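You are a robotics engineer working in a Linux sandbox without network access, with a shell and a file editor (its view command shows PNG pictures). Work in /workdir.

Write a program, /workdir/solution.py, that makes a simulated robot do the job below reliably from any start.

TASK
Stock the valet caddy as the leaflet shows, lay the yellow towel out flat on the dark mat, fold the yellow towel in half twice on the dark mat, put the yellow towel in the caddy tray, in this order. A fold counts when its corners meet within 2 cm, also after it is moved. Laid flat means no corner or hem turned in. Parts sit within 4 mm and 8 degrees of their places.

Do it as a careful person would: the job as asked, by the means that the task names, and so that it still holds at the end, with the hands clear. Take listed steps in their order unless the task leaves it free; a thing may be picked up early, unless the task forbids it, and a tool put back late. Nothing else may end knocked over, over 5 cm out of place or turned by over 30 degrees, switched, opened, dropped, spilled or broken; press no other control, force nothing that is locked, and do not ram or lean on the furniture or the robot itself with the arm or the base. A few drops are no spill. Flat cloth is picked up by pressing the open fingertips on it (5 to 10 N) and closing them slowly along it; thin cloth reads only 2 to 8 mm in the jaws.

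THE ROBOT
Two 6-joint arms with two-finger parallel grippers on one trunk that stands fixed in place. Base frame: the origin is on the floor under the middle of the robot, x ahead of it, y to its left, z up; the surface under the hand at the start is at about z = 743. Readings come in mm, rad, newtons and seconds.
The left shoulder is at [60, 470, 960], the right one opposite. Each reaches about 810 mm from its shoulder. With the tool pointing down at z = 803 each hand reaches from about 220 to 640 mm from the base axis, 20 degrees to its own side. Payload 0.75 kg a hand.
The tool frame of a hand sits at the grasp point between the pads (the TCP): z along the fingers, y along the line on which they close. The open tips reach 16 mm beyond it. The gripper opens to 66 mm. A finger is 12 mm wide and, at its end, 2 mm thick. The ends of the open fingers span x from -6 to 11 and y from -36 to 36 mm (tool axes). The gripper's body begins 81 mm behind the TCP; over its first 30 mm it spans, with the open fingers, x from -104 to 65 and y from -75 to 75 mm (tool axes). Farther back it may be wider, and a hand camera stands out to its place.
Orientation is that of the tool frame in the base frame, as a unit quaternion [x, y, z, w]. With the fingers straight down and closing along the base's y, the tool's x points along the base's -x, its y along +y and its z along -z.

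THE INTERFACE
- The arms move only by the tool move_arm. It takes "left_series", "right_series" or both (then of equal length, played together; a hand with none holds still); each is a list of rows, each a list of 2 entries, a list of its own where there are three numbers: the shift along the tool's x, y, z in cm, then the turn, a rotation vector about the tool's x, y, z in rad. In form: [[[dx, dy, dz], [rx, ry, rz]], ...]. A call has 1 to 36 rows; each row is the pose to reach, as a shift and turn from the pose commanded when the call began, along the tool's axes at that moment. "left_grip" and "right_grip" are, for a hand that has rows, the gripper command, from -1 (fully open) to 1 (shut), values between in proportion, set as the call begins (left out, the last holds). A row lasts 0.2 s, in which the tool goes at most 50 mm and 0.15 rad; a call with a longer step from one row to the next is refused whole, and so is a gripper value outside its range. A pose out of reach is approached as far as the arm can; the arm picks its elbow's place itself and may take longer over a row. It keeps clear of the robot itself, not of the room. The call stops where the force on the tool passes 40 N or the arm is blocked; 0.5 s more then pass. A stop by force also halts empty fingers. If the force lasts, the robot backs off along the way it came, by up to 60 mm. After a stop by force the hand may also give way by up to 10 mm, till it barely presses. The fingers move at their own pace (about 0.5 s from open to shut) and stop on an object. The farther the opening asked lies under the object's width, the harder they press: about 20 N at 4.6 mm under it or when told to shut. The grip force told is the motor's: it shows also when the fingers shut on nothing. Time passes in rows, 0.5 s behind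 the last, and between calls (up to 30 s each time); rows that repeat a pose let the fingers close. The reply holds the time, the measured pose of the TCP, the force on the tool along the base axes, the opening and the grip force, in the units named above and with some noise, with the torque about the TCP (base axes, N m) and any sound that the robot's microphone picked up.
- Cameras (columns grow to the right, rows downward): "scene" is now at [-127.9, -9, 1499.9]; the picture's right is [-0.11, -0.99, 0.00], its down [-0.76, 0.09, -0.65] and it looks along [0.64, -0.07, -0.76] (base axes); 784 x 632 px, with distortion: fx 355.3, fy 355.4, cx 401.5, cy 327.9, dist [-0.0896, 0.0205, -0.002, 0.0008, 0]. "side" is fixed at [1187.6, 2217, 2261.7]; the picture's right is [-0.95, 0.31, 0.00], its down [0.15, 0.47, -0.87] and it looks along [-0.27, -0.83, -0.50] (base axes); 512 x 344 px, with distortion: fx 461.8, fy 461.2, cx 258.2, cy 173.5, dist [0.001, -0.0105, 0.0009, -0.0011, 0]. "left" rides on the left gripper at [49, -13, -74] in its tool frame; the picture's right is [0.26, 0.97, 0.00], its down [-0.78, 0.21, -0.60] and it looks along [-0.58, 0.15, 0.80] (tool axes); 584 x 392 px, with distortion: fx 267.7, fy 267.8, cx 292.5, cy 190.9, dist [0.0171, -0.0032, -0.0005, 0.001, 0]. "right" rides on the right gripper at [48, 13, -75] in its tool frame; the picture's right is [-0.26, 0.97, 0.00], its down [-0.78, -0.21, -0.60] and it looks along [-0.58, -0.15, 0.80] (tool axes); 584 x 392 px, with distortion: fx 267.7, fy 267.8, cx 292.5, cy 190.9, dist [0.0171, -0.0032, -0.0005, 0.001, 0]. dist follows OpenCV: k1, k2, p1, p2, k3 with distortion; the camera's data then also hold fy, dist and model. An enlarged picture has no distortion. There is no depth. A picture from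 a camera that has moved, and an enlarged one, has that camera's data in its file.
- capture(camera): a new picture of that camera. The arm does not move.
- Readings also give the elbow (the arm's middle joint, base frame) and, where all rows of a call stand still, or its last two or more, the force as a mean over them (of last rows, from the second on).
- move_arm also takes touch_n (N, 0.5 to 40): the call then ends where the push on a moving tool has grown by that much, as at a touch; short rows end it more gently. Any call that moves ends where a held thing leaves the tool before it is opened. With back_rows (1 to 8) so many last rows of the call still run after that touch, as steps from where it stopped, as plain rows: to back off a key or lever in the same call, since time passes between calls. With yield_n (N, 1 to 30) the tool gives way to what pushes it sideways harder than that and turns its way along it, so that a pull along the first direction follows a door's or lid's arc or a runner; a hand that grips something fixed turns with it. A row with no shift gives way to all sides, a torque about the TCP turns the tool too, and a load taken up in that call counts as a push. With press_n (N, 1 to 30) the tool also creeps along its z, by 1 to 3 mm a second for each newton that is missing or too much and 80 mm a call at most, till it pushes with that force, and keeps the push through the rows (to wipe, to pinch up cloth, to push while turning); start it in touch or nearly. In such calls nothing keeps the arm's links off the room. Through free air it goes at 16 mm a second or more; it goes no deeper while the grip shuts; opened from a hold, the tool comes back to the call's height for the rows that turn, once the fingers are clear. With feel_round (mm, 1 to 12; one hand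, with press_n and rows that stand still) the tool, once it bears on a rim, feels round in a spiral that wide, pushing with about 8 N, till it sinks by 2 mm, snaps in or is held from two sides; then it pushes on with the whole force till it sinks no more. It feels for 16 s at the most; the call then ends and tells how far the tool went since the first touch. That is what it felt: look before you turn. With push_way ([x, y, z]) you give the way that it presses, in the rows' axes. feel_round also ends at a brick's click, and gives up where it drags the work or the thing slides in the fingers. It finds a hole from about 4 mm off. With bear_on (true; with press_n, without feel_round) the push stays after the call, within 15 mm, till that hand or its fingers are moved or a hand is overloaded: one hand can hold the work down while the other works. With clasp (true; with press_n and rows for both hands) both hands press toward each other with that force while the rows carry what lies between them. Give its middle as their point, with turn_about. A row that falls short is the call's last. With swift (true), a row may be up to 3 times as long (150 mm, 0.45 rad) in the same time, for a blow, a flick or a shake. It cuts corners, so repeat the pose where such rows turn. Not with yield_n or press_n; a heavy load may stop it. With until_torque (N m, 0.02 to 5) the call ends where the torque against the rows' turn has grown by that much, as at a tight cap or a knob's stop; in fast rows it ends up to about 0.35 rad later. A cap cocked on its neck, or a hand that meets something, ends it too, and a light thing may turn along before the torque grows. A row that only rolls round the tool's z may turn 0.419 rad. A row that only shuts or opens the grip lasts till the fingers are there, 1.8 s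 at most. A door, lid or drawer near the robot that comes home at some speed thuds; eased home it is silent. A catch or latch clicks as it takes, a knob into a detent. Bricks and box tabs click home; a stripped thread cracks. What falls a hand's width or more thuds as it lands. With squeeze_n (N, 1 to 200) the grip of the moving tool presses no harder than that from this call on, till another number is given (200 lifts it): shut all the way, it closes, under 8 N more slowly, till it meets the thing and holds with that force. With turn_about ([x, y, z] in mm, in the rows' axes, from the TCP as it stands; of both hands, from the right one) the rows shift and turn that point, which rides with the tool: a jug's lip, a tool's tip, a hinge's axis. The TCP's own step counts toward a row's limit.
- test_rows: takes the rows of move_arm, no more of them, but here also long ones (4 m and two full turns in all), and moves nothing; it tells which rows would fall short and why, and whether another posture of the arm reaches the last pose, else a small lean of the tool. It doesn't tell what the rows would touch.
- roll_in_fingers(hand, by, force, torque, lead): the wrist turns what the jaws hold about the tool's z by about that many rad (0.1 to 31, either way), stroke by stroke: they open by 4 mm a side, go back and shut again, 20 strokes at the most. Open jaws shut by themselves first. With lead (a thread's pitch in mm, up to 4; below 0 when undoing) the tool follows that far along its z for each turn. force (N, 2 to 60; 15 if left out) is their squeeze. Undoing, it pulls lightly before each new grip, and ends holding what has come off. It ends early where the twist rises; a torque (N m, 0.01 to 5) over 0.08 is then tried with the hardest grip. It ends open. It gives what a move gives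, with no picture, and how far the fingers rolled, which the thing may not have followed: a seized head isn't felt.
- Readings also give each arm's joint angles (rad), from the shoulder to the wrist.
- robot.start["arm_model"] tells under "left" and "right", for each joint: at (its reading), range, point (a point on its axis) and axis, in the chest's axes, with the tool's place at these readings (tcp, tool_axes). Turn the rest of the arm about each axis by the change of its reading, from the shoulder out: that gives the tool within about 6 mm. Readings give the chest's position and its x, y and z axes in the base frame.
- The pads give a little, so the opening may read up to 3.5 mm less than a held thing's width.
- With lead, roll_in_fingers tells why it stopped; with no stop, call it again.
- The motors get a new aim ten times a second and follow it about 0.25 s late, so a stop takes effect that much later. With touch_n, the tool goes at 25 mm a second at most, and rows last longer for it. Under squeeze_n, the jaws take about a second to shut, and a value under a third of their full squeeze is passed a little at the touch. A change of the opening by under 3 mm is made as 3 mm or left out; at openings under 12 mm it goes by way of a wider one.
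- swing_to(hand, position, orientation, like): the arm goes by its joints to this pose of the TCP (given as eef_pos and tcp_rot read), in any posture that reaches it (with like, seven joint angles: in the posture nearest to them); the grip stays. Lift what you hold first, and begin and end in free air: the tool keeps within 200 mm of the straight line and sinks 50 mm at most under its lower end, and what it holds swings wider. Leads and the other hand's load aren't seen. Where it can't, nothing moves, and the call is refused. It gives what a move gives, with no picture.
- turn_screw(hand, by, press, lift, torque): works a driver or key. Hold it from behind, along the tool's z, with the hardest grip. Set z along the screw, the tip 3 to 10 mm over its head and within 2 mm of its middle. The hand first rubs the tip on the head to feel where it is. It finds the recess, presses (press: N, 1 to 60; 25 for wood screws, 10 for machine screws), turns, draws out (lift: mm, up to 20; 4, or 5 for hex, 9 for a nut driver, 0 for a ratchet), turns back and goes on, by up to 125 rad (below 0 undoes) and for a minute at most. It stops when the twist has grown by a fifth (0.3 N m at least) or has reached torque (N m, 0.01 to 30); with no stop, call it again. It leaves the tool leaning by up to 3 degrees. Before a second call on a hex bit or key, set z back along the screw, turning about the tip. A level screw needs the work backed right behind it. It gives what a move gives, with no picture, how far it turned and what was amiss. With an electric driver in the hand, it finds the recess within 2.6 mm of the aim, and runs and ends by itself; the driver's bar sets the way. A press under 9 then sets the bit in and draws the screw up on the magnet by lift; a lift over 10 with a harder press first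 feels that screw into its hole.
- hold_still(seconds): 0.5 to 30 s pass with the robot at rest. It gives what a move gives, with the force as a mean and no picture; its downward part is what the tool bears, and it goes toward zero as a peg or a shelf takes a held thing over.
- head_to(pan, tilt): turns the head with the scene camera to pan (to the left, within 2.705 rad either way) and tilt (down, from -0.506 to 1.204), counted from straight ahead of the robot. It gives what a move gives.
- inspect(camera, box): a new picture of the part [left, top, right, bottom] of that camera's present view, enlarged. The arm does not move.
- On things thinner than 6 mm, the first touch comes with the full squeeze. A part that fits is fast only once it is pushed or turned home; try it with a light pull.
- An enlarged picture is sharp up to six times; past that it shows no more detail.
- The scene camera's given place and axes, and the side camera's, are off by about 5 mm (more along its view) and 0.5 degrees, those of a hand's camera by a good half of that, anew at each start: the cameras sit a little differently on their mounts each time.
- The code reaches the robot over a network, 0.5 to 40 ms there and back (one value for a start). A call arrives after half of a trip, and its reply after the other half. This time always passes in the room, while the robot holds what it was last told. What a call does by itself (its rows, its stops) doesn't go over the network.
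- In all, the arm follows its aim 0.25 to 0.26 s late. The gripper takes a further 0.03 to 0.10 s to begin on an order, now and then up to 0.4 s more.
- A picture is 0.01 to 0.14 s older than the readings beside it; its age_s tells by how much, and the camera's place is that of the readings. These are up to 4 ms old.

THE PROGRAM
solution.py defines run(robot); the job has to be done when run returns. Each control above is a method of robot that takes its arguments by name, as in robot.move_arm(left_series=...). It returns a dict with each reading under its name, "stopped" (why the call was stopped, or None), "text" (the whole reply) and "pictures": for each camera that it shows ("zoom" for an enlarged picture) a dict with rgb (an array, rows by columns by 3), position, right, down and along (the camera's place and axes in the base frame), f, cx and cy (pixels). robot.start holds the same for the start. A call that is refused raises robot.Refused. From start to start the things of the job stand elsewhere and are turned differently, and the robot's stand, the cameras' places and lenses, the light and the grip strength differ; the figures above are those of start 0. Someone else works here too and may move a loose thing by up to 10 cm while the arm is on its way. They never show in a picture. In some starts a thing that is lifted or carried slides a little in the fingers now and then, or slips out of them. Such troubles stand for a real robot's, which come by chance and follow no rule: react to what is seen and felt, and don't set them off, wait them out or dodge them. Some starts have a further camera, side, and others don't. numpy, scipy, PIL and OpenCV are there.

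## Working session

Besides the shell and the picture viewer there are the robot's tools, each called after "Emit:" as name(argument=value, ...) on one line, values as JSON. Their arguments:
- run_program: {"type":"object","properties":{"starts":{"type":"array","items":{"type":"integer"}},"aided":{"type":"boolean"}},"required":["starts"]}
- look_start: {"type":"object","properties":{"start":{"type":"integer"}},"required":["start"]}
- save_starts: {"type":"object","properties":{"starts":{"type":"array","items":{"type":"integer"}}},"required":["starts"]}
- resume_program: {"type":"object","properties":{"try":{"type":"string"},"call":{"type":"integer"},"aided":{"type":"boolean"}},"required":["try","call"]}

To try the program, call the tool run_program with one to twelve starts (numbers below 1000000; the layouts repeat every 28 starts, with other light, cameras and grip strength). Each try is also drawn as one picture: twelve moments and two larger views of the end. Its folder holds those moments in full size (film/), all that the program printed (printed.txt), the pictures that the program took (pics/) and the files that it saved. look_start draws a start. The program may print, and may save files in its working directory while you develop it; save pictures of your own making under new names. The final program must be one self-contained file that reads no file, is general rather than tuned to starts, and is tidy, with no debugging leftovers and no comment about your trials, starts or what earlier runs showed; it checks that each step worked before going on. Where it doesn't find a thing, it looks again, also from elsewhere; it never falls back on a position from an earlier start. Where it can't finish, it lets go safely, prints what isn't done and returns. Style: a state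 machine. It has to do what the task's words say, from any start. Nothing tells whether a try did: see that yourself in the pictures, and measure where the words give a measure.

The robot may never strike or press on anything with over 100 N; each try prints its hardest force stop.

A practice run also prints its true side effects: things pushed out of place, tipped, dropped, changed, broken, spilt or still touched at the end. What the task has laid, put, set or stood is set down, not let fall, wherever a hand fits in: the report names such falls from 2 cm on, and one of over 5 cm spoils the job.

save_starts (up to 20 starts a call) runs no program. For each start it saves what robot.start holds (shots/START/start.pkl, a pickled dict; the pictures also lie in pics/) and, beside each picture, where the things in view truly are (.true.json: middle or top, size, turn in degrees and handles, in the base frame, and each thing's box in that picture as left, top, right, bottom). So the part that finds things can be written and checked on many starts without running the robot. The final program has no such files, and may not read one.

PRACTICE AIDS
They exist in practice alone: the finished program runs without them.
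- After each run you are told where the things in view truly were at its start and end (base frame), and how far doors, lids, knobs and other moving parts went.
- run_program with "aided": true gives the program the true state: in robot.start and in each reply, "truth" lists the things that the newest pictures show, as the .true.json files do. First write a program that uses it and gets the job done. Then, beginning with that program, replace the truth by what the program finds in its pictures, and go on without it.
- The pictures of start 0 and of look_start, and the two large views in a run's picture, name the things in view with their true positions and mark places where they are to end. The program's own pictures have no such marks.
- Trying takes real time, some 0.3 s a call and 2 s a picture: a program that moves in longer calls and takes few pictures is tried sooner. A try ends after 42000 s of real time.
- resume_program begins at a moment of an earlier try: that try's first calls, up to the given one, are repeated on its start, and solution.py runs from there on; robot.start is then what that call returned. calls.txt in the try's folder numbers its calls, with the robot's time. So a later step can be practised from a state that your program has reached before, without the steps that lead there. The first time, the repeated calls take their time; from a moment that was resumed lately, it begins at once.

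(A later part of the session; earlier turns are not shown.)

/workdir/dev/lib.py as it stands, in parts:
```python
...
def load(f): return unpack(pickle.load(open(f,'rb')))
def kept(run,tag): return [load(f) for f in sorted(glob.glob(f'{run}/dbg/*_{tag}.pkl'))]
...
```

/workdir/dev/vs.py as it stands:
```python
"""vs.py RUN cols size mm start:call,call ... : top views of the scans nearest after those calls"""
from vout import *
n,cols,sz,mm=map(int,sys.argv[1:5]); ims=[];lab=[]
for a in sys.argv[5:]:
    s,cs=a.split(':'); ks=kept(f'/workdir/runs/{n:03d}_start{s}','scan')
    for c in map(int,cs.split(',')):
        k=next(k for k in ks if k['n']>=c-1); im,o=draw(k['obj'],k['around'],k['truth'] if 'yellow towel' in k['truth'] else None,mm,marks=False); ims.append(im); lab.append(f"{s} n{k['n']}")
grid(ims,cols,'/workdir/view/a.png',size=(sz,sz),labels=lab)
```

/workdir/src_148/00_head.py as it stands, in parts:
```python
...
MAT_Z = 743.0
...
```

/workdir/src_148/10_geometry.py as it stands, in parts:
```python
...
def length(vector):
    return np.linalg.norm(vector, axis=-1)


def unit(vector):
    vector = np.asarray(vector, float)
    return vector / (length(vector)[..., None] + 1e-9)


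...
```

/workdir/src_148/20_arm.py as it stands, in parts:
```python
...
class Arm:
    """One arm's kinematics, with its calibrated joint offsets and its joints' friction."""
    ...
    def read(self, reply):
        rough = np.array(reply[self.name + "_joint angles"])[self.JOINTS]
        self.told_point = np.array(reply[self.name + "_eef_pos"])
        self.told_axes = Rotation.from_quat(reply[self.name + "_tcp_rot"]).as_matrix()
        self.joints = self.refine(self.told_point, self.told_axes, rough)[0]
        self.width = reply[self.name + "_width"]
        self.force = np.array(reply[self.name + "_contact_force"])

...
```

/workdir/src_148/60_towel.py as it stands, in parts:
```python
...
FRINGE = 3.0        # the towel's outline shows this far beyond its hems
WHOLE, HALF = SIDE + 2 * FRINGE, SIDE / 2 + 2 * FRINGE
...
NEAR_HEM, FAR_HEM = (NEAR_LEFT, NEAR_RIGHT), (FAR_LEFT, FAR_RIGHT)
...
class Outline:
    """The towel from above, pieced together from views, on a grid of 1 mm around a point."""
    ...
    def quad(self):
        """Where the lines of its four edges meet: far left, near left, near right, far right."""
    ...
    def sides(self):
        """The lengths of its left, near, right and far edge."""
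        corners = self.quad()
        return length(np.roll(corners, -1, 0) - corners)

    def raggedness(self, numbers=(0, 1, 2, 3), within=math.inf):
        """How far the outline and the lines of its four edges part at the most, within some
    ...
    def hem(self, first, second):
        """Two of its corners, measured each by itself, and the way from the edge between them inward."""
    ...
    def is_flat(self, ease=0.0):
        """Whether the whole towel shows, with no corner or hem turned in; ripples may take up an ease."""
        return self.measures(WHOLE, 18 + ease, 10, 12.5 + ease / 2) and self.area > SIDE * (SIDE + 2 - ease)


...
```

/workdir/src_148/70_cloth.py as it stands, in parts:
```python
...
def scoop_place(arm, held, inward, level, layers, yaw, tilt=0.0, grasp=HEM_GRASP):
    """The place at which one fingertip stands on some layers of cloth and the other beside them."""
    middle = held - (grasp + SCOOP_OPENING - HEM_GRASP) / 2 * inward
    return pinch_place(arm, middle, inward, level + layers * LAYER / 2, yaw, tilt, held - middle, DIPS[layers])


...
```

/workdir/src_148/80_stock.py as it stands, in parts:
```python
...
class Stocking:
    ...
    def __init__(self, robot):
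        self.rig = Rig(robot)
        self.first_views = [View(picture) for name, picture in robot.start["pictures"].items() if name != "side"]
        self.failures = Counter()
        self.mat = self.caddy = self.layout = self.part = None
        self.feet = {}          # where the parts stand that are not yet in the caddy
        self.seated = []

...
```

```bash
cd /workdir/dev; cat > t17.py <<'EOF'
from lib import *
for r,n in (('148_start521',667),('148_start531',662),('138_start457',982)):
    r='/workdir/runs/'+r; d=pickle.load(open(r+'/job.pkl','rb'))
    k=next(k for k in kept(r,'scan') if k['n']>=n); o=Outline(k['obj'],k['around'])
    arms=[]
    for h,name in enumerate(('left','right')):
        arm=Arm.__new__(Arm)
        try: Arm.__init__(arm,name,d['start'])
        except KeyError: pass
        arm.offsets=d['arms'][h]['offsets']; arm.obstacles=[]; arms.append(arm)
    corners,inward=o.hem(*FAR_HEM)
    for arm,corner,other in zip(arms,corners,corners[::-1]):
        for inset in (40,22):
            s=corner+FRINGE*inward+inset*unit(other-corner)
            print(r[-3:],arm.name,corner,inset,round(length(s-arm.shoulder[:2])),[scoop_place(arm,s+depth*inward,np.sign(depth)*inward,MAT_Z,int(depth>0),-arm.side*math.pi/2) is not None for depth in (-8,26)])
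EOF
python3 t17.py; cat ../src/80_stock.py
```

```text
521 left [626.48 144.76] 40 668 [False, True]
521 left [626.48 144.76] 22 660 [False, True]
521 right [ 595.42 -175.19] 40 632 [True, True]
521 right [ 595.42 -175.19] 22 622 [True, True]
531 left [631.34 140.1 ] 40 674 [False, True]
531 left [631.34 140.1 ] 22 666 [False, True]
531 right [ 592.9  -173.52] 40 632 [True, True]
531 right [ 592.9  -173.52] 22 621 [True, True]
457 left [596.66 154.77] 40 640 [True, True]
457 left [596.66 154.77] 22 631 [True, True]
457 right [ 585.48 -153.89] 40 634 [True, True]
457 right [ 585.48 -153.89] 22 623 [True, True]
# ---------------------------------------------------------------- the job

class State(IntEnum):
    CALIBRATE = auto()
    READ_LEAFLET = auto()
    FIND_CADDY = auto()
    FIND_PARTS = auto()
    NEXT_PART = auto()
    HAND_OVER = auto()
    SEAT_PART = auto()
    CHECK_STOCK = auto()
    FIND_TOWEL = auto()
    DRAW_OUT = auto()
    DOUBLE = auto()
    TAKE_SECOND = auto()
    OPEN_OUT = auto()
    STRETCH = auto()
    SPREAD = auto()
    TURN_BACK = auto()
    FOLD_ONCE = auto()
    MATCH_ONCE = auto()
    FOLD_AGAIN = auto()
    MATCH_AGAIN = auto()
    STOW = auto()
    CHECK_TRAY = auto()
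    DONE = auto()


class Stocking:
    """The states that find the bench's things and stock the caddy."""

    def __init__(self, robot):
        self.rig = Rig(robot)
        self.first_views = [View(picture) for name, picture in robot.start["pictures"].items() if name != "side"]
        self.failures = Counter()
        self.mat = self.caddy = self.layout = self.part = None
        self.feet = {}          # where the parts stand that are not yet in the caddy
        self.seated = []

    def standing(self, but=None):
        loose = [(part.shape, foot) for part, foot in self.feet.items() if part is not but]
        return loose + [(part.shape, self.seat_of(part)) for part in self.seated]

    def seat_of(self, part):
        return at(self.caddy.world(self.layout[part]), HOLE_Z)

    def level_at(self, xy):
        return MAT_Z if np.all(np.abs(self.mat.local(xy)) < MAT_HALF) else BENCH_Z

    def looks(self, arm, targets, distance, turn=0):
        """Views down on some points; each further turn takes them from another side."""
        views = []
        for target in targets:
            places = arm.viewpoints(target, distance, HOVER_Z + 40)
            if places:
                self.rig.travel(arm, places[turn % len(places)], height=HOVER_Z + 40,
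                                opening=FULL_OPENING, pause=2)
                views.append(self.rig.look(arm))
        return views

    def calibrate(self):
        rig, turn = self.rig, self.failures[State.CALIBRATE]
        mat = self.mat or rough_mat(self.first_views)
        middle = mat.origin if mat else rig.left.shoulder[:2] * [1, 0] + [400.0, 0.0]
        for arm in rig.arms:
            rig.rest(arm)
        shots = [shot for arm in rig.arms for shot in survey(rig, arm, middle, 1 - 0.06 * turn)]
        self.mat = rough_mat([view for _, view in shots])
        if self.mat is None:
            raise Trouble("the mat is not to be seen")
        self.mat, misfit = calibrate(rig, self.mat, shots)
        trace('cal', self.mat.origin, self.mat.yaw * 1000, misfit)  # dev
        keep('cal', dict(mat=self.mat, L=(rig.left.offsets, rig.left.mount), R=(rig.right.offsets, rig.right.mount)))  # dev
        if misfit > 0.6:
            raise Trouble("the pictures of the mat do not agree")
        for arm in rig.arms:
            balance_white(arm, self.mat, [view for own, view in shots if own is arm])
        return State.READ_LEAFLET

    def read_leaflet(self):
        rig, arm, turn = self.rig, self.rig.right, self.failures[State.READ_LEAFLET]
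        for sideways in (-200, -80, -320, 40, 160):
            target = at(self.mat.world([MAT_HALF[0] + 90, sideways - 30 * turn]), 850.0 - 20 * turn)
            place = arm.aimed(target, 400, 0.0, np.array([0.7 - 0.1 * turn, 0.0]))
            if not arm.reaches(place):
                continue
            rig.go({arm: place}, opening=FULL_OPENING, pause=2)
            view = rig.look(arm)
            keep('leaf', view)  # dev
            for corners in caddy_drawings(view)[:3]:
                close = rig.enlarge(arm, view, view.origin + 400 * view.sight(corners) @ view.axes.T, 8)
                keep('leafz', close)  # dev
                for outline in caddy_drawings(close)[:2]:
                    self.layout = read_drawing(close, outline)
                    if self.layout:
                        trace('leaflet', sideways, [self.layout[part][0] for part in PARTS])  # dev
                        return State.FIND_CADDY
        raise Trouble("the leaflet could not be read")

    def refined_caddy(self, view, caddy):
        for part in self.seated:
            view = without(view, part.shape, at(caddy.world(self.layout[part]), HOLE_Z))
        return measure_caddy(view, caddy, [self.layout[part] for part in self.seated])

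    def locate_caddy(self, turn=0):
        arm, views = self.rig.right, []
        around = self.caddy.origin if self.caddy else self.mat.world([0.0, -2 * MAT_HALF[1]])
        for shift in ([0, 0], [0, -150], [120, 0], [-100, 0], [0, 150]):
            views += self.looks(arm, [at(around + shift, BLOCK_Z)], 420, turn)
            caddy, sure = find_caddy(views, around - 250, around + 250)
            trace('caddy', sure, caddy and caddy.origin)  # dev
            if sure > 0.45:
                for view in self.looks(arm, [at(caddy.world(BLOCK.mean(0)), BLOCK_Z)], 330, turn):
                    views.append(view)
                    caddy = find_caddy([view], caddy.origin - 30, caddy.origin + 30)[0] or caddy
                    caddy = self.refined_caddy(view, caddy)
                    if caddy:
                        self.caddy = caddy
                        return view
        raise Trouble("the caddy is not to be seen")

    def find_caddy(self):
        self.locate_caddy(self.failures[State.FIND_CADDY])
        self.rig.rest(self.rig.right)
        return State.FIND_PARTS

    def find_parts(self):
        rig, turn = self.rig, sum(self.failures.values())
        wanted = [part for part in PARTS if part not in self.seated]
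        low, high = self.mat.origin + WORK_AREA
        holes = [at(self.seat_of(part)[:2] + part.shape.radius * heading(np.arange(7)), BLOCK_Z) for part in wanted]
        views = []
        for arm, rows, least in ((rig.left, (480, 330), 0.45), (rig.left, (180, 40), 0.4),
                                 (rig.right, (-100, -350), 0.3)):
            rig.rest(rig.other(arm))
            spots = [[-130, rows[1]], [-130, rows[0]], [20, rows[0]], [20, rows[1]]]
            views += [view.behind(holes) for view in self.looks(arm, at(self.mat.world(spots), 800.0), 360, turn)]
            found = find_parts(views, wanted, low, high)
            keep('items', views)  # dev
            trace('parts', *[(part.colour, xy, sure) for part, (xy, sure) in found.items()])  # dev
            self.feet = {part: at(xy, self.level_at(xy)) for part, (xy, sure) in found.items() if sure > least}
            if len(self.feet) == len(wanted) and (turn == 0 or arm is rig.right):
                return State.NEXT_PART
        raise Trouble("not all parts are to be seen")

    def next_part(self):
        if not self.feet:
            return State.CHECK_STOCK
        middle = self.handover_spot()
        self.part = min(self.feet, key=lambda part: (part.shape is STICK, self.layout[part][0] != 0,
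                                                     length(self.feet[part] - middle)))
        near = length(self.feet[self.part][:2] - self.rig.right.shoulder[:2]) < 570
        return State.SEAT_PART if near else State.HAND_OVER

    def handover_spot(self, part=None):
        """A free spot on the mat, as near to both shoulders as may be."""
        spots = self.mat.world(plan_grid(30 - MAT_HALF, MAT_HALF - 29, 10.0).reshape(-1, 2))
        cost = np.max([length(spots - arm.shoulder[:2]) for arm in self.rig.arms], 0)
        cost += 2 * np.maximum(DECK_X + 125 - spots[:, 0], 0)
        for _, foot in self.standing(but=part) if part else []:
            cost += 3 * np.maximum(90 - length(spots - foot[:2]), 0)
        return at(spots[cost.argmin()], MAT_Z)

    def hand_over(self):
        rig, part = self.rig, self.part
        standing = self.standing(but=part)
        rig.rest(rig.right)
        pick_up(rig, rig.left, part, self.feet[part], grips(part), standing)
        self.feet[part] = set_down(rig, rig.left, self.handover_spot(part), standing)
        return State.SEAT_PART

    def seat_part(self):
        rig, arm, part = self.rig, self.rig.right, self.part
        rig.rest(rig.left)
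        standing = self.standing(but=part)
        load = best_grip(rig, arm, grips(part), self.seat_of(part), standing)[0]
        pick_up(rig, arm, part, self.feet[part], [load], standing)
        yaw = best_grip(rig, arm, [arm.load], self.seat_of(part), standing)[1].yaw
        peek = 7 * heading(yaw)     # so that the hole shows beside the held part
        carry(rig, arm, at(self.seat_of(part)[:2] + peek, BLOCK_Z + 30), yaw, standing)
        for attempt in range(3):
            view = check_load(rig, arm, play=3.0 if attempt else 1.2)
            view = without(view, part.shape, arm.place.world(arm.load.foot))
            caddy = self.refined_caddy(view, self.caddy)
            if caddy is None:
                raise Trouble("the caddy is not where it was")
            trace('  caddy moved', caddy.origin - self.caddy.origin, (caddy.yaw - self.caddy.yaw) * 1000)  # dev
            self.caddy = caddy
            nudge = 1.5 * (attempt > 0) * heading(2.4 * (attempt + 2 * self.failures[State.SEAT_PART]))
            if sink_into(rig, arm, self.seat_of(part)[:2] + nudge, yaw):
                release(rig, arm)
                report(part)  # dev
                del self.feet[part]
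                self.seated.append(part)
                return State.NEXT_PART if self.in_its_hole(rig.look(arm), part) else State.CHECK_STOCK
            rig.go({arm: [arm.load.place(at(self.seat_of(part)[:2] + shift, BLOCK_Z + 25), yaw)
                          for shift in (0.0, peek)]}, speed=50, pause=2)
        raise Trouble(f"the {part.name} does not go into its hole")

    def in_its_hole(self, view, part):
        seat = self.seat_of(part)
        sure = find_parts([view], [part], seat[:2] - 6, seat[:2] + 6, HOLE_Z)[part][1]
        trace('  seated', part.colour, sure)  # dev
        return sure > 0.35

    def check_stock(self):
        """Looks at the caddy, and again from other sides at each part that does not show in its hole."""
        arm = self.rig.right
        view = self.locate_caddy(self.failures[State.CHECK_STOCK])
        keep('stock', view, caddy=self.caddy)  # dev
        missing = []
        for part in self.seated:
            top = self.seat_of(part) + part.shape.height * UP
            closer = (other for turn in range(4) for other in self.looks(arm, [top], 240, turn))
            if not any(self.in_its_hole(seen, part) for seen in itertools.chain([view], closer)):
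                missing.append(part)
        self.rig.rest(arm)
        self.seated = [part for part in self.seated if part not in missing]
        if missing:
            raise Trouble(f"the {missing[0].name} does not stand in its hole")
        return State.FIND_TOWEL if len(self.seated) == len(PARTS) else State.FIND_PARTS

    def let_go(self):
        """Stands a held part on the mat and raises both hands."""
        for arm in self.rig.arms:
            arm.load = arm.load and felt_load(arm)
            if arm.load:
                self.feet[self.part] = set_down(self.rig, arm, self.handover_spot(self.part),
                                                self.standing(but=self.part))
```

```bash
cd /workdir; cat src/50_handling.py; sed -n 1,110p src/40_kit.py
```

```text
# ---------------------------------------------------------------- handling the parts

HOVER_Z = 905.0     # the open fingers clear the bottles


def hand_points(opening):
    """Points on the fingers, the camera and the gripper's body, in the tool's axes."""
    points = []
    for (z0, xs0, ys0), (z1, xs1, ys1) in zip(FINGER_SECTIONS, FINGER_SECTIONS[1:]):
        for share in np.linspace(0, 1, 5):
            xs, ys = (np.add(a, share * np.subtract(b, a)) for a, b in ((xs0, xs1), (ys0, ys1)))
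            points += [[x, side * (opening / 2 + y), z0 + share * (z1 - z0)] for side in (1, -1)
                       for x in np.linspace(*xs, 3) for y in np.linspace(*ys, 3)]
    points += [[x, y, -62] for x in (35, 55, 75) for y in (-35, 0, 35)]
    points += [[x, y, -90 if x < -45 else -81] for x in np.linspace(-104, 65, 9) for y in np.linspace(-75, 75, 7)]
    return np.array(points + [[-104, y, z] for y in (-25, 0, 25) for z in (-105, -130, -150)])


def clearance(place, opening, standing):
    """How far the hand at a place stays from the robot's deck and the standing parts."""
    points, body = place.world(hand_points(opening)), place.world(BODY_POINTS)
    gaps = [np.maximum(body[:, 0] - DECK_X, body[:, 2] - DECK_Z) - 10]
    for shape, foot in standing:
        apart, above = length(points[:, :2] - foot[:2]), points[:, 2] - foot[2]
        gaps += [np.maximum(apart - shape.radius, above - shape.height + shape.cap),
                 np.maximum(apart - shape.top_radius, above - shape.height)]
    return np.concatenate(gaps).min()


@dataclass
class Load:
    """How an upright part sits in the fingers: its foot in the tool's axes, and how far the
    tool leans along its heading."""
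    part: Part
    foot: np.ndarray
    pitch: float

    @classmethod
    def planned(cls, part, pitch):
        return cls(part, part.shape.grip * np.array([math.sin(pitch), 0.0, math.cos(pitch)]), pitch)

    @property
    def shape(self):
        return self.part.shape

    @property
    def axis(self):
        return -np.array([math.sin(self.pitch), 0.0, math.cos(self.pitch)])

    @property
    def opening(self):
        return 2 * self.shape.radius + 11

    def place(self, foot, yaw):
        """The tool's place with the part upright on this foot."""
        place = Place(np.zeros(3), yaw, self.pitch * heading(yaw))
        return place.shifted(foot - place.world(self.foot))


def ranked_grips(arm, loads, foot, standing):
    """Pairs of load and tool place for a part standing on this foot, the best first."""
    found = []
    for load, roll in itertools.product(loads, np.arange(-2.6, 2.61, 0.13)):
        place = load.place(foot, arm.azimuth(foot) + roll)
        gap = clearance(place, load.opening, standing)
        found.append((min(gap, 8) + 0.3 * min(gap, 25) - 20 * abs(load.pitch) - 0.7 * abs(roll), load, place))
    spare = at(10 * heading(arm.azimuth(foot)), 50.0)
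    for _, load, place in sorted(found, key=lambda entry: -entry[0]):
        if arm.reaches(place, place.shifted(spare)):
            yield load, place


def best_grip(rig, arm, loads, foot, standing):
    for load, place in itertools.islice(ranked_grips(arm, loads, foot, standing), 0, 200, 2):
        if foot[0] > DECK_X + 90 or rig.allows(arm, place.shifted([-4.0, 0.0, 0.0])):
            trace('  grip gap', clearance(place, load.opening, standing), 'pitch', load.pitch, 'roll', place.yaw - arm.azimuth(foot))  # dev
            return load, place
    raise Trouble(f"the {arm.name} hand does not reach {np.round(foot)}")


def grips(part):
    return [Load.planned(part, pitch) for pitch in (0.0, 0.12, -0.12, 0.25, -0.25, 0.4, -0.4)]


def measure_held(view, tool, load, play):
    """The load as the hand's picture shows it, however far it has slid along its axis and
    within some play across it; None if the part's edges do not show."""
    def changed(values, slide):
        foot = load.foot - (slide + values[3]) * load.axis + [values[0], values[2], 0.0]
        return replace(load, foot=foot, pitch=load.pitch + (values[0] - values[1]) / load.shape.height)

    def edges(moved):
        return part_edges(load.shape, tool.world(moved.foot), tool.axes @ moved.axis, view.origin)

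    spans = [play, 2.5, play / 3, 3.5]
    fits = [(*fit_edges(view, lambda values: edges(changed(values, slide)), spans, load.part.colour), slide)
            for slide in (0, 6, -6, 12, 18, 24, 30, 36)]
    values, contrast, slide = max(fits, key=lambda fit: fit[1] * (1 - 0.005 * abs(fit[2])))
    trace('  held', values, slide, contrast)  # dev
    return replace(changed(values, slide), pitch=load.pitch) if contrast > 0.2 else None


def felt_load(arm):
    """The load as the fingers' opening tells it: as it was, slid down to its cap, or gone."""
    load, shape = arm.load, arm.load.shape
    if abs(arm.width - 2 * shape.radius) < 7:
        return load
    if abs(arm.width - 2 * shape.top_radius) < 6:
        slide = max(shape.height - shape.cap + load.foot @ load.axis, 0.0)
        return replace(load, foot=load.foot - slide * load.axis)
    return None


def feel_load(arm):
    arm.load = felt_load(arm)
    if arm.load is None:
        raise Trouble("a part is not in the fingers")


def check_load(rig, arm, play=1.2):
    """Makes sure that the part is still in the fingers, and takes in how it sits there."""
    feel_load(arm)
    view = rig.look(arm)
    keep('held', view, tool=arm.place, load=(arm.load.foot, arm.load.pitch, arm.load.shape.height), part=arm.load.part.name)  # dev
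    arm.load = measure_held(view, arm.place, arm.load, play) or arm.load
    return view


def pick_up(rig, arm, part, foot, loads, standing):
    """Takes an upright part, after a close look for it, and lifts it a little."""
    for _ in range(3):
        load, place = best_grip(rig, arm, loads, foot, standing)
        hover = arm.within_reach(place.at_height(HOVER_Z))
        rig.travel(arm, hover, height=HOVER_Z + 30, opening=load.opening, pause=2)
        view = rig.look(arm)
        xy, sure = find_parts([view], [part], foot[:2] - 110, foot[:2] + 110)[part]
        keep('hover', view, part=part.name, foot=foot)  # dev
        least = 0.18 if length(xy - foot[:2]) < 10 else 0.35
        seen = measure_standing(view, part, at(xy, foot[2])) if sure > least else None
        trace(part.colour, 'seen', sure, xy - foot[:2], None if seen is None else seen - foot)  # dev
        if seen is None:
            break
        moved, foot = length(seen - foot), seen
        if moved < 15:
            return grasp(rig, arm, load, foot, place.yaw)
    raise Trouble(f"the {part.name} is not where it was")


def grasp(rig, arm, load, foot, yaw):
    place = load.place(foot, yaw)
    above = place.at_height(foot[2] + load.shape.height + TIP + 10)
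    rig.go({arm: above}, speed=80, pause=3)
    rig.settle(arm, above, within=2.0)
    if rig.move({arm: place}, touch_n=14, pause=2) and arm.place.point[2] > place.point[2] + 8:
        rig.go({arm: above}, speed=80)
        raise Trouble("the fingers met something on the way down")
    rig.settle(arm, place, within=2.0, tries=2)
    rig.stay([arm], 3, opening=0.0)
    up = UP @ arm.place.axes
    arm.load = Load(load.part, arm.place.local(foot) * [1, 0, 1], math.atan2(-up[0], -up[2]))
    trace('  shut', arm.width, arm.place.local(foot), up * 1000)  # dev
    rig.move({arm: arm.load.place(foot + 25 * UP, yaw)}, speed=80, pause=1)
    check_load(rig, arm, play=4.0)


def carry(rig, arm, foot, yaw, standing, lowest=BENCH_Z + 25):
    """Brings the held part's foot to a point, as low as the standing parts allow."""
    load, here = arm.load, arm.place
    start = here.world(load.foot)
    shares = np.linspace(0, 1, 40)
    track = start + shares[:, None] * (foot - start)
    level = max(lowest, start[2], foot[2])
    for level in np.arange(level, BENCH_Z + 165, 15):
        places = [load.place(at(point, level), here.yaw + share * (yaw - here.yaw))
                  for point, share in zip(track, shares)]
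        if (all(clearance(place, arm.width, standing) > 25 for place in places)
                and np.all(track[:, 0] > DECK_X + load.shape.radius + 20)
                and all(level > other[2] + shape.height + 22
                        or length(track[:, :2] - other[:2]).min() > shape.radius + load.shape.radius + 25
                        for shape, other in standing)):
            break
    lifted, over = (arm.within_reach(load.place(at(end, level), turn)) for end, turn in ((start, here.yaw), (foot, yaw)))
    trace('  carry at', level)  # dev
    for leg, (goal, speed) in enumerate([(lifted, 100), (lifted, 100), (over, 180), (load.place(foot, yaw), 80)]):
        goal = goal.shifted(goal.axes @ (load.foot - arm.load.foot))
        if length(goal.point - arm.place.point) > 6:
            stopped = rig.move({arm: goal}, speed=speed, pause=2)
            feel_load(arm)
            if stopped:
                raise Trouble(f"a carry ended early: {stopped}")
        if leg == 0:        # a part that has slid is lifted further before it sets out
            check_load(rig, arm)


def release(rig, arm):
    """Opens a little and draws the fingers straight up off the part."""
    load, arm.load = arm.load, None
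    rig.stay([arm], 3, opening=load.opening - 2)
    here = arm.place
    rise = here.world(load.foot)[2] + load.shape.height + TIP + 15 - here.point[2]
    rig.go({arm: here.shifted(0.4 * rise * UP)}, speed=50)
    rig.go({arm: arm.within_reach(here.shifted(rise * UP))}, speed=100)
    rig.go({arm: arm.within_reach(here.at_height(HOVER_Z + 30))})


def set_down(rig, arm, spot, standing):
    """Stands the held part on a spot and lets go; returns its foot."""
    yaw = best_grip(rig, arm, [arm.load], spot, standing)[1].yaw
    carry(rig, arm, spot + 30 * UP, yaw, standing)
    check_load(rig, arm)
    rig.go({arm: arm.load.place(spot + 10 * UP, yaw)}, speed=50, pause=1)
    for _ in range(3):
        rig.move({arm: arm.load.place(spot - 3 * UP, yaw)}, touch_n=12, pause=2)
        foot = arm.place.world(arm.load.foot)
        trace('  set', foot - spot, arm.force)  # dev
        if foot[2] < spot[2] + 3:
            break
    release(rig, arm)
    return at(foot, spot[2])


def sink_into(rig, arm, hole, yaw):
    """Lowers the held part into a hole; tells whether it went in and down to the bottom."""
    load, rim = arm.load, at(hole, BLOCK_Z)
    for height in (12, 6):
        rig.go({arm: load.place(rim + height * UP, yaw)}, speed=40, pause=3)
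    rig.settle(arm, load.place(rim + 6 * UP, yaw), load.foot, within=0.8, tries=4)
    here = arm.place
    stopped = rig.move({arm: here.shifted(rim - 9 * UP - here.world(load.foot))}, touch_n=14, pause=2)
    trace('  enter', bool(stopped), arm.place.world(load.foot) - rim, arm.force)  # dev
    if arm.place.world(load.foot)[2] > BLOCK_Z - 4.5:
        return False
    for _ in range(3):
        stopped = rig.move({arm: load.place(at(hole, HOLE_Z), yaw)}, touch_n=14, pause=2)
        trace('  sink', bool(stopped), arm.place.world(load.foot) - rim, arm.force)  # dev
        if arm.place.world(load.foot)[2] < HOLE_Z + 6:
            break
    return arm.place.world(load.foot)[2] < HOLE_Z + 14


# ---------------------------------------------------------------- seeing the kit

@dataclass(frozen=True)
class Shape:
    """A turned part: its size, and the height above its foot at which it is gripped."""
    height: float
    radius: float
    top_radius: float
    shoulder: float
    cap: float
    grip: float


BOTTLE = Shape(height=120.0, radius=21.0, top_radius=12.3, shoulder=88.0, cap=16.0, grip=66.0)
STICK = Shape(height=85.0, radius=12.0, top_radius=12.0, shoulder=85.0, cap=0.0, grip=65.0)


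@dataclass(frozen=True)
class Part:
    name: str
    shape: Shape
    colour: str


PARTS = [Part("glass cleaner bottle", BOTTLE, "blue"), Part("wax bottle", BOTTLE, "orange"),
         Part("wheel cleaner bottle", BOTTLE, "red"), Part("touch-up paint stick", STICK, "black"),
         Part("lacquer stick", STICK, "white"), Part("door seal stick", STICK, "green"),
         Part("lock oil stick", STICK, "purple")]
# Hue and its tolerance in degrees, and the least saturation.
HUES = {"red": (0, 11, 0.5), "orange": (22, 10, 0.55), "yellow": (47, 14, 0.36), "green": (127, 28, 0.25),
        "teal": (188, 14, 0.25), "blue": (220, 14, 0.5), "purple": (270, 22, 0.22)}

# The caddy in its own frame: a block with holes, and the tray toward -y.
BLOCK_Z, HOLE_Z, TRAY_Z, RIM_Z = 780.0, 748.0, 744.0, 766.0
BLOCK = np.array([[-102.0, 42.0], [102.0, 42.0], [102.0, 161.0], [-102.0, 161.0]])
TRAY_MIDDLE, TRAY_HALF = np.array([0.0, -59.0]), 96.0
HOLES = {BOTTLE: np.array([[x, 126.5] for x in (-68.0, 0.0, 68.0)]),
         STICK: np.array([[x, 67.5] for x in (-76.5, -25.5, 25.5, 76.5)])}
HOLE_PLAY = 2.0


def ramp(value, low, high):
    return np.clip((value - low) / (high - low), 0, 1)


def likeness(rgb, colour):
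    """How much each pixel looks like a colour, from 0 to 1."""
    hue, saturation, value = cv2.split(cv2.cvtColor(blurred(rgb, 0.8) / 255, cv2.COLOR_RGB2HSV))
    light = np.percentile(value, 85)
    if colour == "white":
        return ramp(saturation, 0.13, 0.07) * ramp(value, 0.85 * light, 1.12 * light)
    if colour == "black":
        around = cv2.morphologyEx(value, cv2.MORPH_CLOSE, np.ones((45, 45)))
        return ramp(value / (around + 0.02), 0.8, 0.55) * ramp(saturation * value, 0.1, 0.06)
    middle, tolerance, least = HUES[colour]
    return (ramp(np.abs((hue - middle + 180) % 360 - 180), 1.2 * tolerance, 0.8 * tolerance)
            * ramp(saturation, 0.85 * least, 1.15 * least) * ramp(value, 0.08, 0.16))


def plan_grid(low, high, step):
    """Points on the bench, indexed by x and then by y."""
    return np.dstack(np.meshgrid(*(np.arange(a, b, step) for a, b in zip(low, high)), indexing="ij"))


def ring(radius, count=32):
    """A circle as short edge segments."""
    angles = np.linspace(0, 2 * math.pi, count, endpoint=False)
    return radius * heading(angles[:, None] + [0.0, 0.02])


def line(start, end, count=10):
    shares = np.linspace(0.05, 0.95, count)[:, None] + [0.0, 0.01]
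    return start + shares[..., None] * (end - start)


def fit_edges(view, model, spans, colour=None):
    """The values, each within its span, at which the model's edge segments best meet edges
    in the picture, and the contrast along them there. With a colour, each segment has a third
    point, on the side where that colour is to be."""
    spans = np.array(spans, float)
    values = np.zeros(len(spans))
    steps = np.linspace(-1, 1, {2: 61, 3: 21, 4: 11}[len(spans)])
    trials = np.array(list(itertools.product(steps, repeat=len(spans))), np.float32)
    like = likeness(view.rgb, colour) if colour else None
    for share in (1.0, 0.25, 0.08):
        segments = model(values)
        seen = view.sees(segments[:, 0])
        if seen.sum() < 12:
            return values, 0.0
        pixels = view.project(segments[seen])
        normals = across(unit(pixels[:, 1] - pixels[:, 0]))
        shifts = np.array([((view.project(model(values + change)[seen, 0]) - pixels[:, 0]) * normals).sum(1)
                           for change in np.diag(share * spans)], np.float32)
        reach = math.ceil(np.abs(shifts).sum(0).max()) + 8
        spots = pixels[:, :1] + np.arange(-reach, reach, 0.25)[:, None] * normals[:, None]

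        def slope(image, width):
            return ndimage.gaussian_filter1d(pick(image, spots), 4 * width, axis=1, order=1) * 10 * width

        light = ndimage.gaussian_filter1d(pick(view.rgb, spots).mean(2), 16, axis=1)
        strength = np.sqrt(np.tanh(2 * length(slope(view.rgb, 1.0)) / (light + 25)) / 2)
        if colour:
            inward = np.sign(((pixels[:, 2] - pixels[:, 0]) * normals).sum(1))
            strength *= 1 + 0.8 * np.clip(1.5 * inward[:, None] * slope(like, 1.5), -1, 0.4)
        strength *= pick(view.free, spots) > 0.99
        stride = 4 * (steps[1] - steps[0]) * np.abs(shifts).mean(1).max()
        strength = ndimage.maximum_filter1d(strength, 1 + 2 * int(stride / 2), axis=1)
        scores = strength[np.arange(len(pixels)), np.rint((trials @ shifts + reach) * 4).astype(int)]
        best = (scores.mean(1) - 0.01 * ((values / spans + share * trials) ** 2).sum(1)).argmax()
        values = values + share * spans * trials[best]
```

```bash
cd /workdir/dev; python3 vs.py 138 7 270 460 448:724 450:771 451:940 455:912 457:874 460:804,1087 462:1209 463:963 466:747 470:1041 471:838 450:946,1036,1069,1300,1333 471:1120,1198 457:1214,1248
```

```text
(no output)
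```

View /workdir/view/a.png

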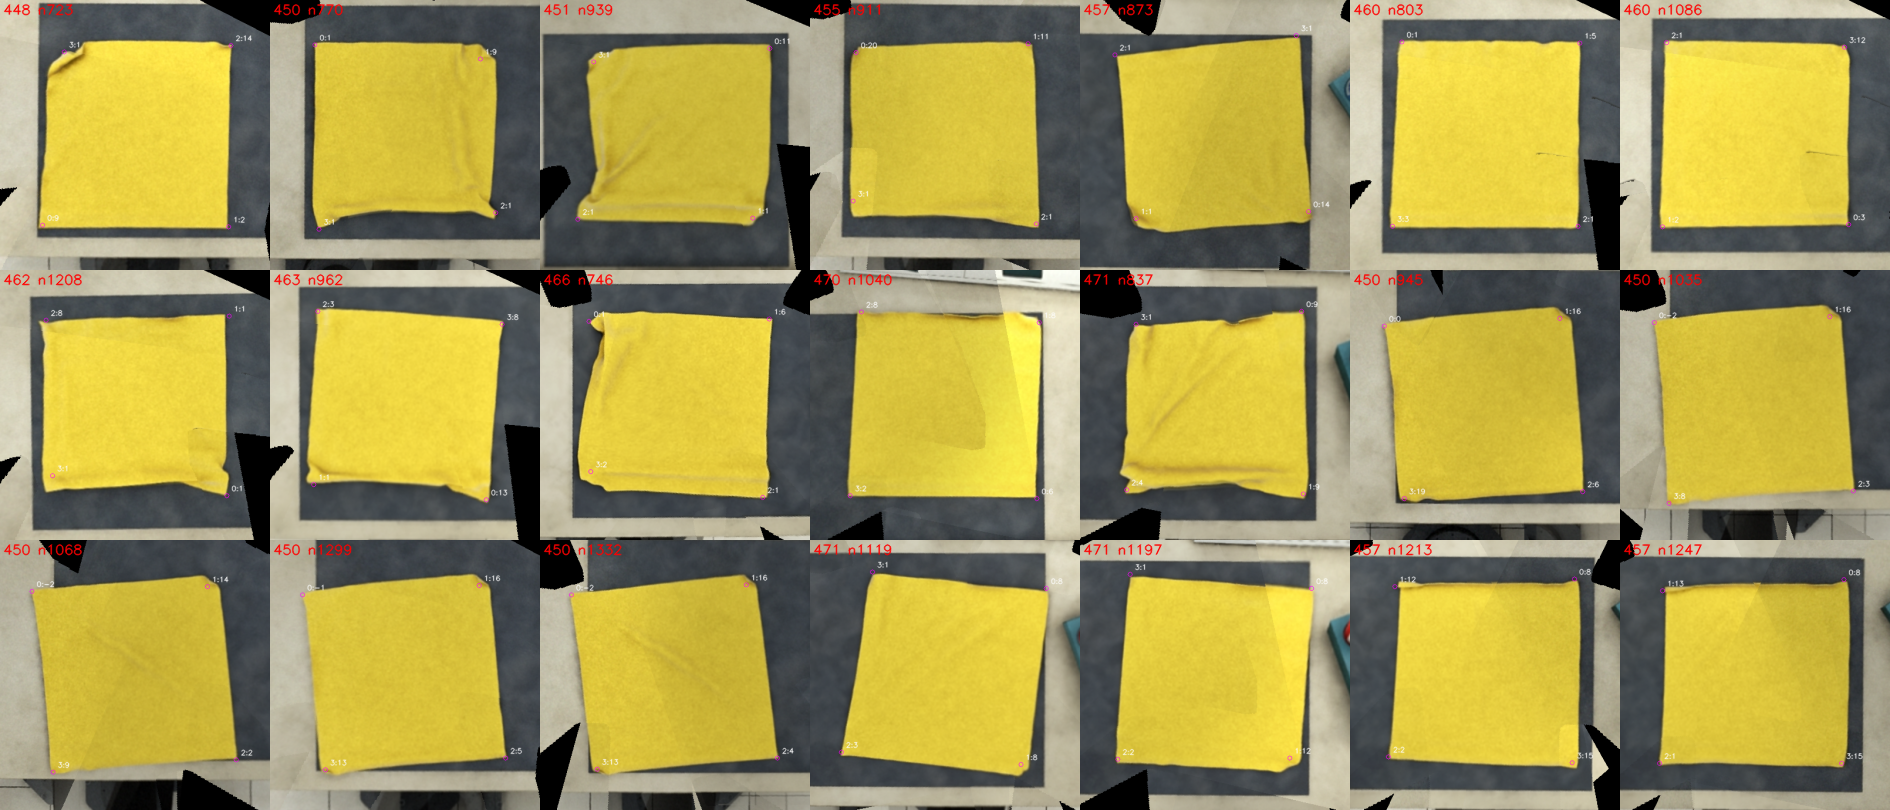

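```bash
cd /workdir/dev; cat > t18.py <<'EOF'
from lib import *
import re
from multiprocessing import Pool
np.set_printoptions(linewidth=200,suppress=True,precision=0)
arr=lambda s:[np.array(json.loads(x)) for x in re.findall(r'(?<= )(\[[\[\]\d.,-]+\])',s)]
def one(r):
    L=open(r+'/log.txt').read().split('\n'); out=[]
    ks=kept(r,'scan')
    for i in [k for k,l in enumerate(L) if 'TOWEL laid2' in l][:1]+[k for k,l in enumerate(L) if '== TURN_BACK' in l][:1]:
        j=[k for k in range(i,len(L)) if 'TOWEL scan' in L[k]]
        if not j: continue
        e=arr(L[j[0]])[0]; n=int(L[j[0]][1:].split()[0]); op=float(re.search(r'open ([\d.]+)',L[j[0]])[1])
        k=[k for k in ks if k['n']<=n][-1]; o=Outline(k['obj'],k['around'])
        try: q=o.quad()
        except Trouble: continue
        s=[]
        for p in q:
            gap=-cv2.pointPolygonTest(o.border.astype(np.float32),tuple(p),True); t=e[length(e[:,:2]-p).argmin()]
            s.append(f"{gap:3.0f} (d{length(t[:2]-p):3.0f} z{t[2]-743:3.0f}){'*' if gap>8 else ' '}")
        out.append(f"{r[-12:-9]} {r[-3:]} {'T' if 'TURN' in L[i] else 'O'} {op:.2f} "+' '.join(s)+f" ex{o.sides()-WHOLE} rag{o.raggedness():.0f} {o.is_flat()}")
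    return out
for o in Pool(4).map(one,[r for n in sys.argv[1:] for r in sorted(glob.glob(f'/workdir/runs/{int(n):03d}_start*'))]):
    for s in o: print(s)
EOF
time python3 t18.py 137 138 146 148
```

```text
137 421 O 0.96   1 (d  9 z  8)    1 (d  8 z  1)    6 (d  3 z  1)    1 (d  9 z  5)  ex[-13.   4.  -9.  -5.] rag6 True
137 424 O 0.94   4 (d  2 z  6)    7 (d 23 z  1)   -1 (d  8 z  1)    3 (d  2 z  5)  ex[-23.   4. -16.  -5.] rag19 False
137 425 O 0.94   7 (d 12 z  1)    9 (d 17 z 11)*   3 (d 10 z  1)    3 (d  3 z  2)  ex[-22.   6.  -3. -16.] rag10 False
137 426 O 0.99   2 (d  3 z  2)    1 (d  2 z  1)    4 (d  5 z  1)    2 (d  3 z  9)  ex[-7.  3. -9. -3.] rag4 True
137 428 O 0.91   7 (d 29 z 12)    4 (d 11 z  1)   -1 (d  5 z  2)    0 (d  5 z  3)  ex[ -2.  -1. -17. -39.] rag24 False
137 428 T 0.99   6 (d  4 z  8)   10 (d 22 z 21)*   3 (d  7 z  2)    5 (d  1 z  1)  ex[ 2. -0. -2. -1.] rag10 True
137 430 O 0.97   1 (d  5 z  3)    4 (d  6 z  1)    3 (d  5 z  1)    0 (d  4 z  2)  ex[  0.   4.  -8. -11.] rag5 True
137 431 O 0.89   4 (d  2 z  9)    2 (d 27 z  1)    1 (d  4 z  1)    1 (d  2 z  7)  ex[-40.   3. -26.  -4.] rag6 False
137 431 T 0.91  13 (d 13 z  1)*   6 (d 28 z 15)   -0 (d 12 z 21)    6 (d  8 z 11)  ex[-26.   1. -28.  -2.] rag13 False
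137 433 O 0.96   4 (d  6 z  8)    2 (d 10 z  1)    0 (d 19 z  2)    4 (d  5 z  5)  ex[ -8.  -0. -20.  -8.] rag15 False
137 436 O 0.95  -0 (d  8 z  7)    2 (d  7 z  1)    3 (d  9 z  1)   -1 (d 10 z  1)  ex[-13.   1. -18. -10.] rag4 False
137 439 O 1.00   0 (d 11 z  7)    5 (d  5 z  1)   -0 (d  4 z  1)    4 (d 15 z 17)  ex[-2. -1. -7. -4.] rag5 True
137 444 O 0.96   3 (d 11 z 12)    6 (d 11 z  1)    0 (d  4 z  1)    7 (d 11 z 15)  ex[-18.   3.  -8.  -3.] rag7 False
137 445 O 0.93   7 (d  9 z 10)    5 (d 13 z  1)   -0 (d  3 z  1)   27 (d 47 z 24)* ex[-37.  -6. -10.  -0.] rag27 False
138 448 O 0.81   4 (d 53 z  1)   26 (d 30 z  1)*   3 (d  6 z  1)    3 (d  2 z  3)  ex[-42. -23.   2. -50.] rag26 False
138 448 T 0.85  19 (d 18 z  1)*   2 (d 38 z 25)    4 (d 38 z  4)    9 (d  7 z 11)* ex[-42.  -8. -35.  -2.] rag19 False
138 450 O 0.99   3 (d  5 z  1)    3 (d  3 z  1)    5 (d  3 z  1)    3 (d  3 z  2)  ex[ 1.  4. -6. -6.] rag5 True
138 450 T 0.98   5 (d 11 z  0)    8 (d 14 z 19)*   5 (d  6 z  6)   19 (d 31 z 16)* ex[-7.  1. -1. -6.] rag19 False
138 451 O 0.93   0 (d  7 z 11)    2 (d 32 z  1)    6 (d 17 z  1)    6 (d 14 z  1)  ex[-36.   3. -16.  -8.] rag25 False
138 451 T 0.87  16 (d 16 z  1)*   9 (d  7 z 15)*   3 (d 40 z 15)    9 (d 13 z 14)* ex[  3. -11. -61.  -4.] rag16 False
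138 455 O 0.94   2 (d 41 z  1)   13 (d 15 z  1)*   8 (d 12 z  1)*   4 (d  5 z  1)  ex[ -1.  18. -13. -40.] rag32 False
138 455 T 0.99   5 (d  3 z  1)    3 (d  3 z  1)    1 (d  7 z  1)    7 (d  9 z 10)  ex[-1. -2. -1. -3.] rag7 True
138 457 O 0.92   1 (d  2 z 10)    3 (d 25 z  2)   -1 (d 10 z  1)    2 (d  6 z  1)  ex[-28.  -3. -31.  -2.] rag24 False
138 457 T 0.95  19 (d 32 z 11)*   3 (d  8 z  5)    5 (d 11 z 10)   -0 (d 13 z 22)  ex[ -2.  -2. -14. -10.] rag19 False
138 460 O 0.97   1 (d  1 z  1)    3 (d  5 z  1)    3 (d  3 z  1)    4 (d  5 z  5)  ex[-8.  4.  5. -7.] rag4 True
138 462 O 0.88   5 (d  7 z 11)    6 (d 10 z  1)    5 (d 10 z  1)    3 (d  8 z  8)  ex[-30.  -5. -39.  -4.] rag7 False
138 462 T 0.94  15 (d 43 z 14)*  21 (d 28 z 19)*  -0 (d  3 z  3)   -0 (d  9 z  4)  ex[ -9.  11.  -4. -33.] rag21 False
138 463 O 0.97   5 (d 10 z 10)    2 (d 18 z  1)    3 (d  6 z  1)    3 (d 11 z  7)  ex[-17.   2.  -1. -14.] rag16 False
138 463 T 0.91   8 (d 10 z  2)    2 (d 19 z 19)   -4 (d  8 z  7)    6 (d 10 z  8)  ex[-24.  -6. -31.  -1.] rag19 False
138 466 O 0.99   4 (d  3 z  1)    2 (d  4 z  1)    4 (d 11 z  1)    2 (d  7 z  6)  ex[-8.  3. -5.  0.] rag4 True
138 466 T 0.82  12 (d 30 z  1)*  12 (d 44 z 37)*   2 (d 20 z 26)    5 (d  8 z  6)  ex[-55.  13. -22. -44.] rag12 False
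138 470 O 0.81  13 (d 33 z 33)*  -8 (d 33 z  1)    5 (d  3 z  1)   11 (d 12 z  1)* ex[-45. -51.   8. -42.] rag28 False
138 470 T 0.88   9 (d 14 z  1)*  -2 (d 11 z 25)    5 (d 46 z 12)    6 (d  8 z  4)  ex[-16.   2. -55.  -7.] rag17 False
138 471 O 0.99   4 (d  3 z 10)    4 (d 10 z  1)    1 (d  7 z  1)    0 (d  5 z  9)  ex[ 2.  1. -2. -5.] rag4 True
138 471 T 0.95   8 (d  5 z  1)*   1 (d  6 z  3)   14 (d 31 z 15)*  11 (d 14 z  9)* ex[-6. -9. -6. -7.] rag14 False
146 477 O 1.00   3 (d  9 z  7)    2 (d  9 z  3)    2 (d  1 z  1)   -0 (d  9 z  5)  ex[ -1.   2. -10.  -5.] rag3 True
146 479 O 0.93  -0 (d  6 z  9)   -2 (d 33 z  1)    6 (d  4 z  1)    7 (d 12 z  2)  ex[-40.   3.  -8.  -6.] rag24 False
146 480 O 0.95   4 (d  3 z  4)    6 (d 26 z  1)   -1 (d  3 z  1)    3 (d  2 z  1)  ex[-27.   1.  -8.  -4.] rag21 False
146 481 O 0.94   6 (d 36 z  5)    1 (d  8 z  1)    0 (d  9 z  1)    6 (d  7 z  2)  ex[ -6.  -5.  -5. -39.] rag34 False
146 482 O 1.00   2 (d  3 z  1)    2 (d  6 z  1)    0 (d  1 z  4)    1 (d  2 z  6)  ex[-3.  2. -1. -4.] rag3 True
146 486 O 0.99   1 (d  4 z  1)    4 (d  6 z  1)    0 (d  4 z  1)    2 (d  9 z  1)  ex[-1.  2. -0. -7.] rag4 True
146 489 O 0.99   3 (d  5 z  4)    5 (d  5 z  2)    1 (d  0 z  1)   24 (d 31 z 27)* ex[ 3.  3. -9. -3.] rag24 False
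146 492 O 0.98   1 (d  7 z  3)    2 (d  9 z  1)    3 (d 12 z  1)    4 (d  6 z  1)  ex[-3.  3. -1. -8.] rag4 True
146 495 O 0.99   0 (d 11 z  7)    5 (d  1 z  1)    3 (d  6 z  1)    3 (d 11 z 10)  ex[ 2.  1. -7. -4.] rag7 True
146 496 O 0.98   5 (d 15 z  5)    1 (d  8 z  2)    1 (d 10 z  1)    1 (d 10 z  3)  ex[-10.  -3.  -5.  -4.] rag5 True
146 501 O 0.99   6 (d  8 z 11)    3 (d  5 z  1)    1 (d  3 z  1)    4 (d  6 z  1)  ex[ 3.  0. -2. -6.] rag6 True
148 505 O 0.78   0 (d 86 z  2)   -8 (d 16 z  6)    8 (d  8 z  1)    7 (d  9 z  1)  ex[-36. -33.  10. -83.] rag24 False
148 507 O 0.96   3 (d  8 z 10)    7 (d 23 z  1)   -0 (d 15 z  1)    4 (d  8 z  1)  ex[-19.   1. -14.  -4.] rag15 False
148 508 O 0.99   2 (d  4 z  5)    3 (d  3 z  4)    5 (d  9 z  1)   20 (d 29 z 16)* ex[-2.  4. -1. -4.] rag20 False
148 508 T 0.99   4 (d  8 z  4)    8 (d 12 z  9)    3 (d  9 z  1)   14 (d 20 z 17)* ex[ 2. -1. -4. -1.] rag14 False
148 509 O 0.40 -14 (d110 z 39)   66 (d103 z 39)*   5 (d  8 z  1)    9 (d 12 z  1)* ex[-109.   54.  -63.  -87.] rag66 False
148 511 O 1.00   1 (d  6 z  5)    3 (d  4 z  2)    1 (d  7 z  1)    2 (d  8 z  2)  ex[-0.  4.  0. -6.] rag3 True
148 517 O 0.99   1 (d  3 z  5)    4 (d  4 z  1)   -0 (d  2 z  1)    1 (d  3 z 11)  ex[ 1. -0. -4. -7.] rag4 True
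148 519 O 0.93   2 (d  7 z  2)    1 (d 12 z  1)   -2 (d  8 z  1)    1 (d  4 z  7)  ex[-34.   3. -14.  -7.] rag10 False
148 519 T 0.83  16 (d 33 z -2)*   6 (d 35 z 14)    2 (d 13 z 22)    8 (d 12 z  7)* ex[-70.   2. -21. -23.] rag16 False
148 521 O 0.93   9 (d  9 z  1)*   1 (d  3 z  1)   10 (d 10 z  1)*   4 (d  6 z  2)  ex[-40. -11.   8.   7.] rag11 False
148 521 T 0.98   4 (d  6 z  9)    5 (d  8 z  0)    5 (d  4 z  1)   -0 (d  4 z  6)  ex[ -5. -12.   1.   2.] rag5 True
148 523 O 0.97   1 (d 11 z  6)    5 (d  3 z  1)    3 (d  6 z  1)   18 (d 26 z 21)* ex[ -7.   2. -13.  -4.] rag18 False
148 525 O 0.97   9 (d 16 z 15)*   4 (d  7 z  1)    9 (d 10 z  1)*   6 (d  4 z  3)  ex[  1.   6. -16.  -7.] rag9 True
148 530 O 0.98  -1 (d  7 z  7)    2 (d  3 z  1)    4 (d  7 z  1)    6 (d  9 z  2)  ex[-5.  3. -2. -7.] rag6 True
148 531 O 0.85   1 (d 18 z  7)    8 (d 11 z  1)   -0 (d 23 z  1)    4 (d 13 z  4)  ex[-46.  -7. -35. -15.] rag16 False
148 531 T 0.98   7 (d 15 z  4)    2 (d  8 z -2)    5 (d  5 z  1)    7 (d 13 z 10)  ex[ -3.  -4. -11.   1.] rag11 True
real	0m19.409s
user	0m33.920s
sys	0m3.808s
```

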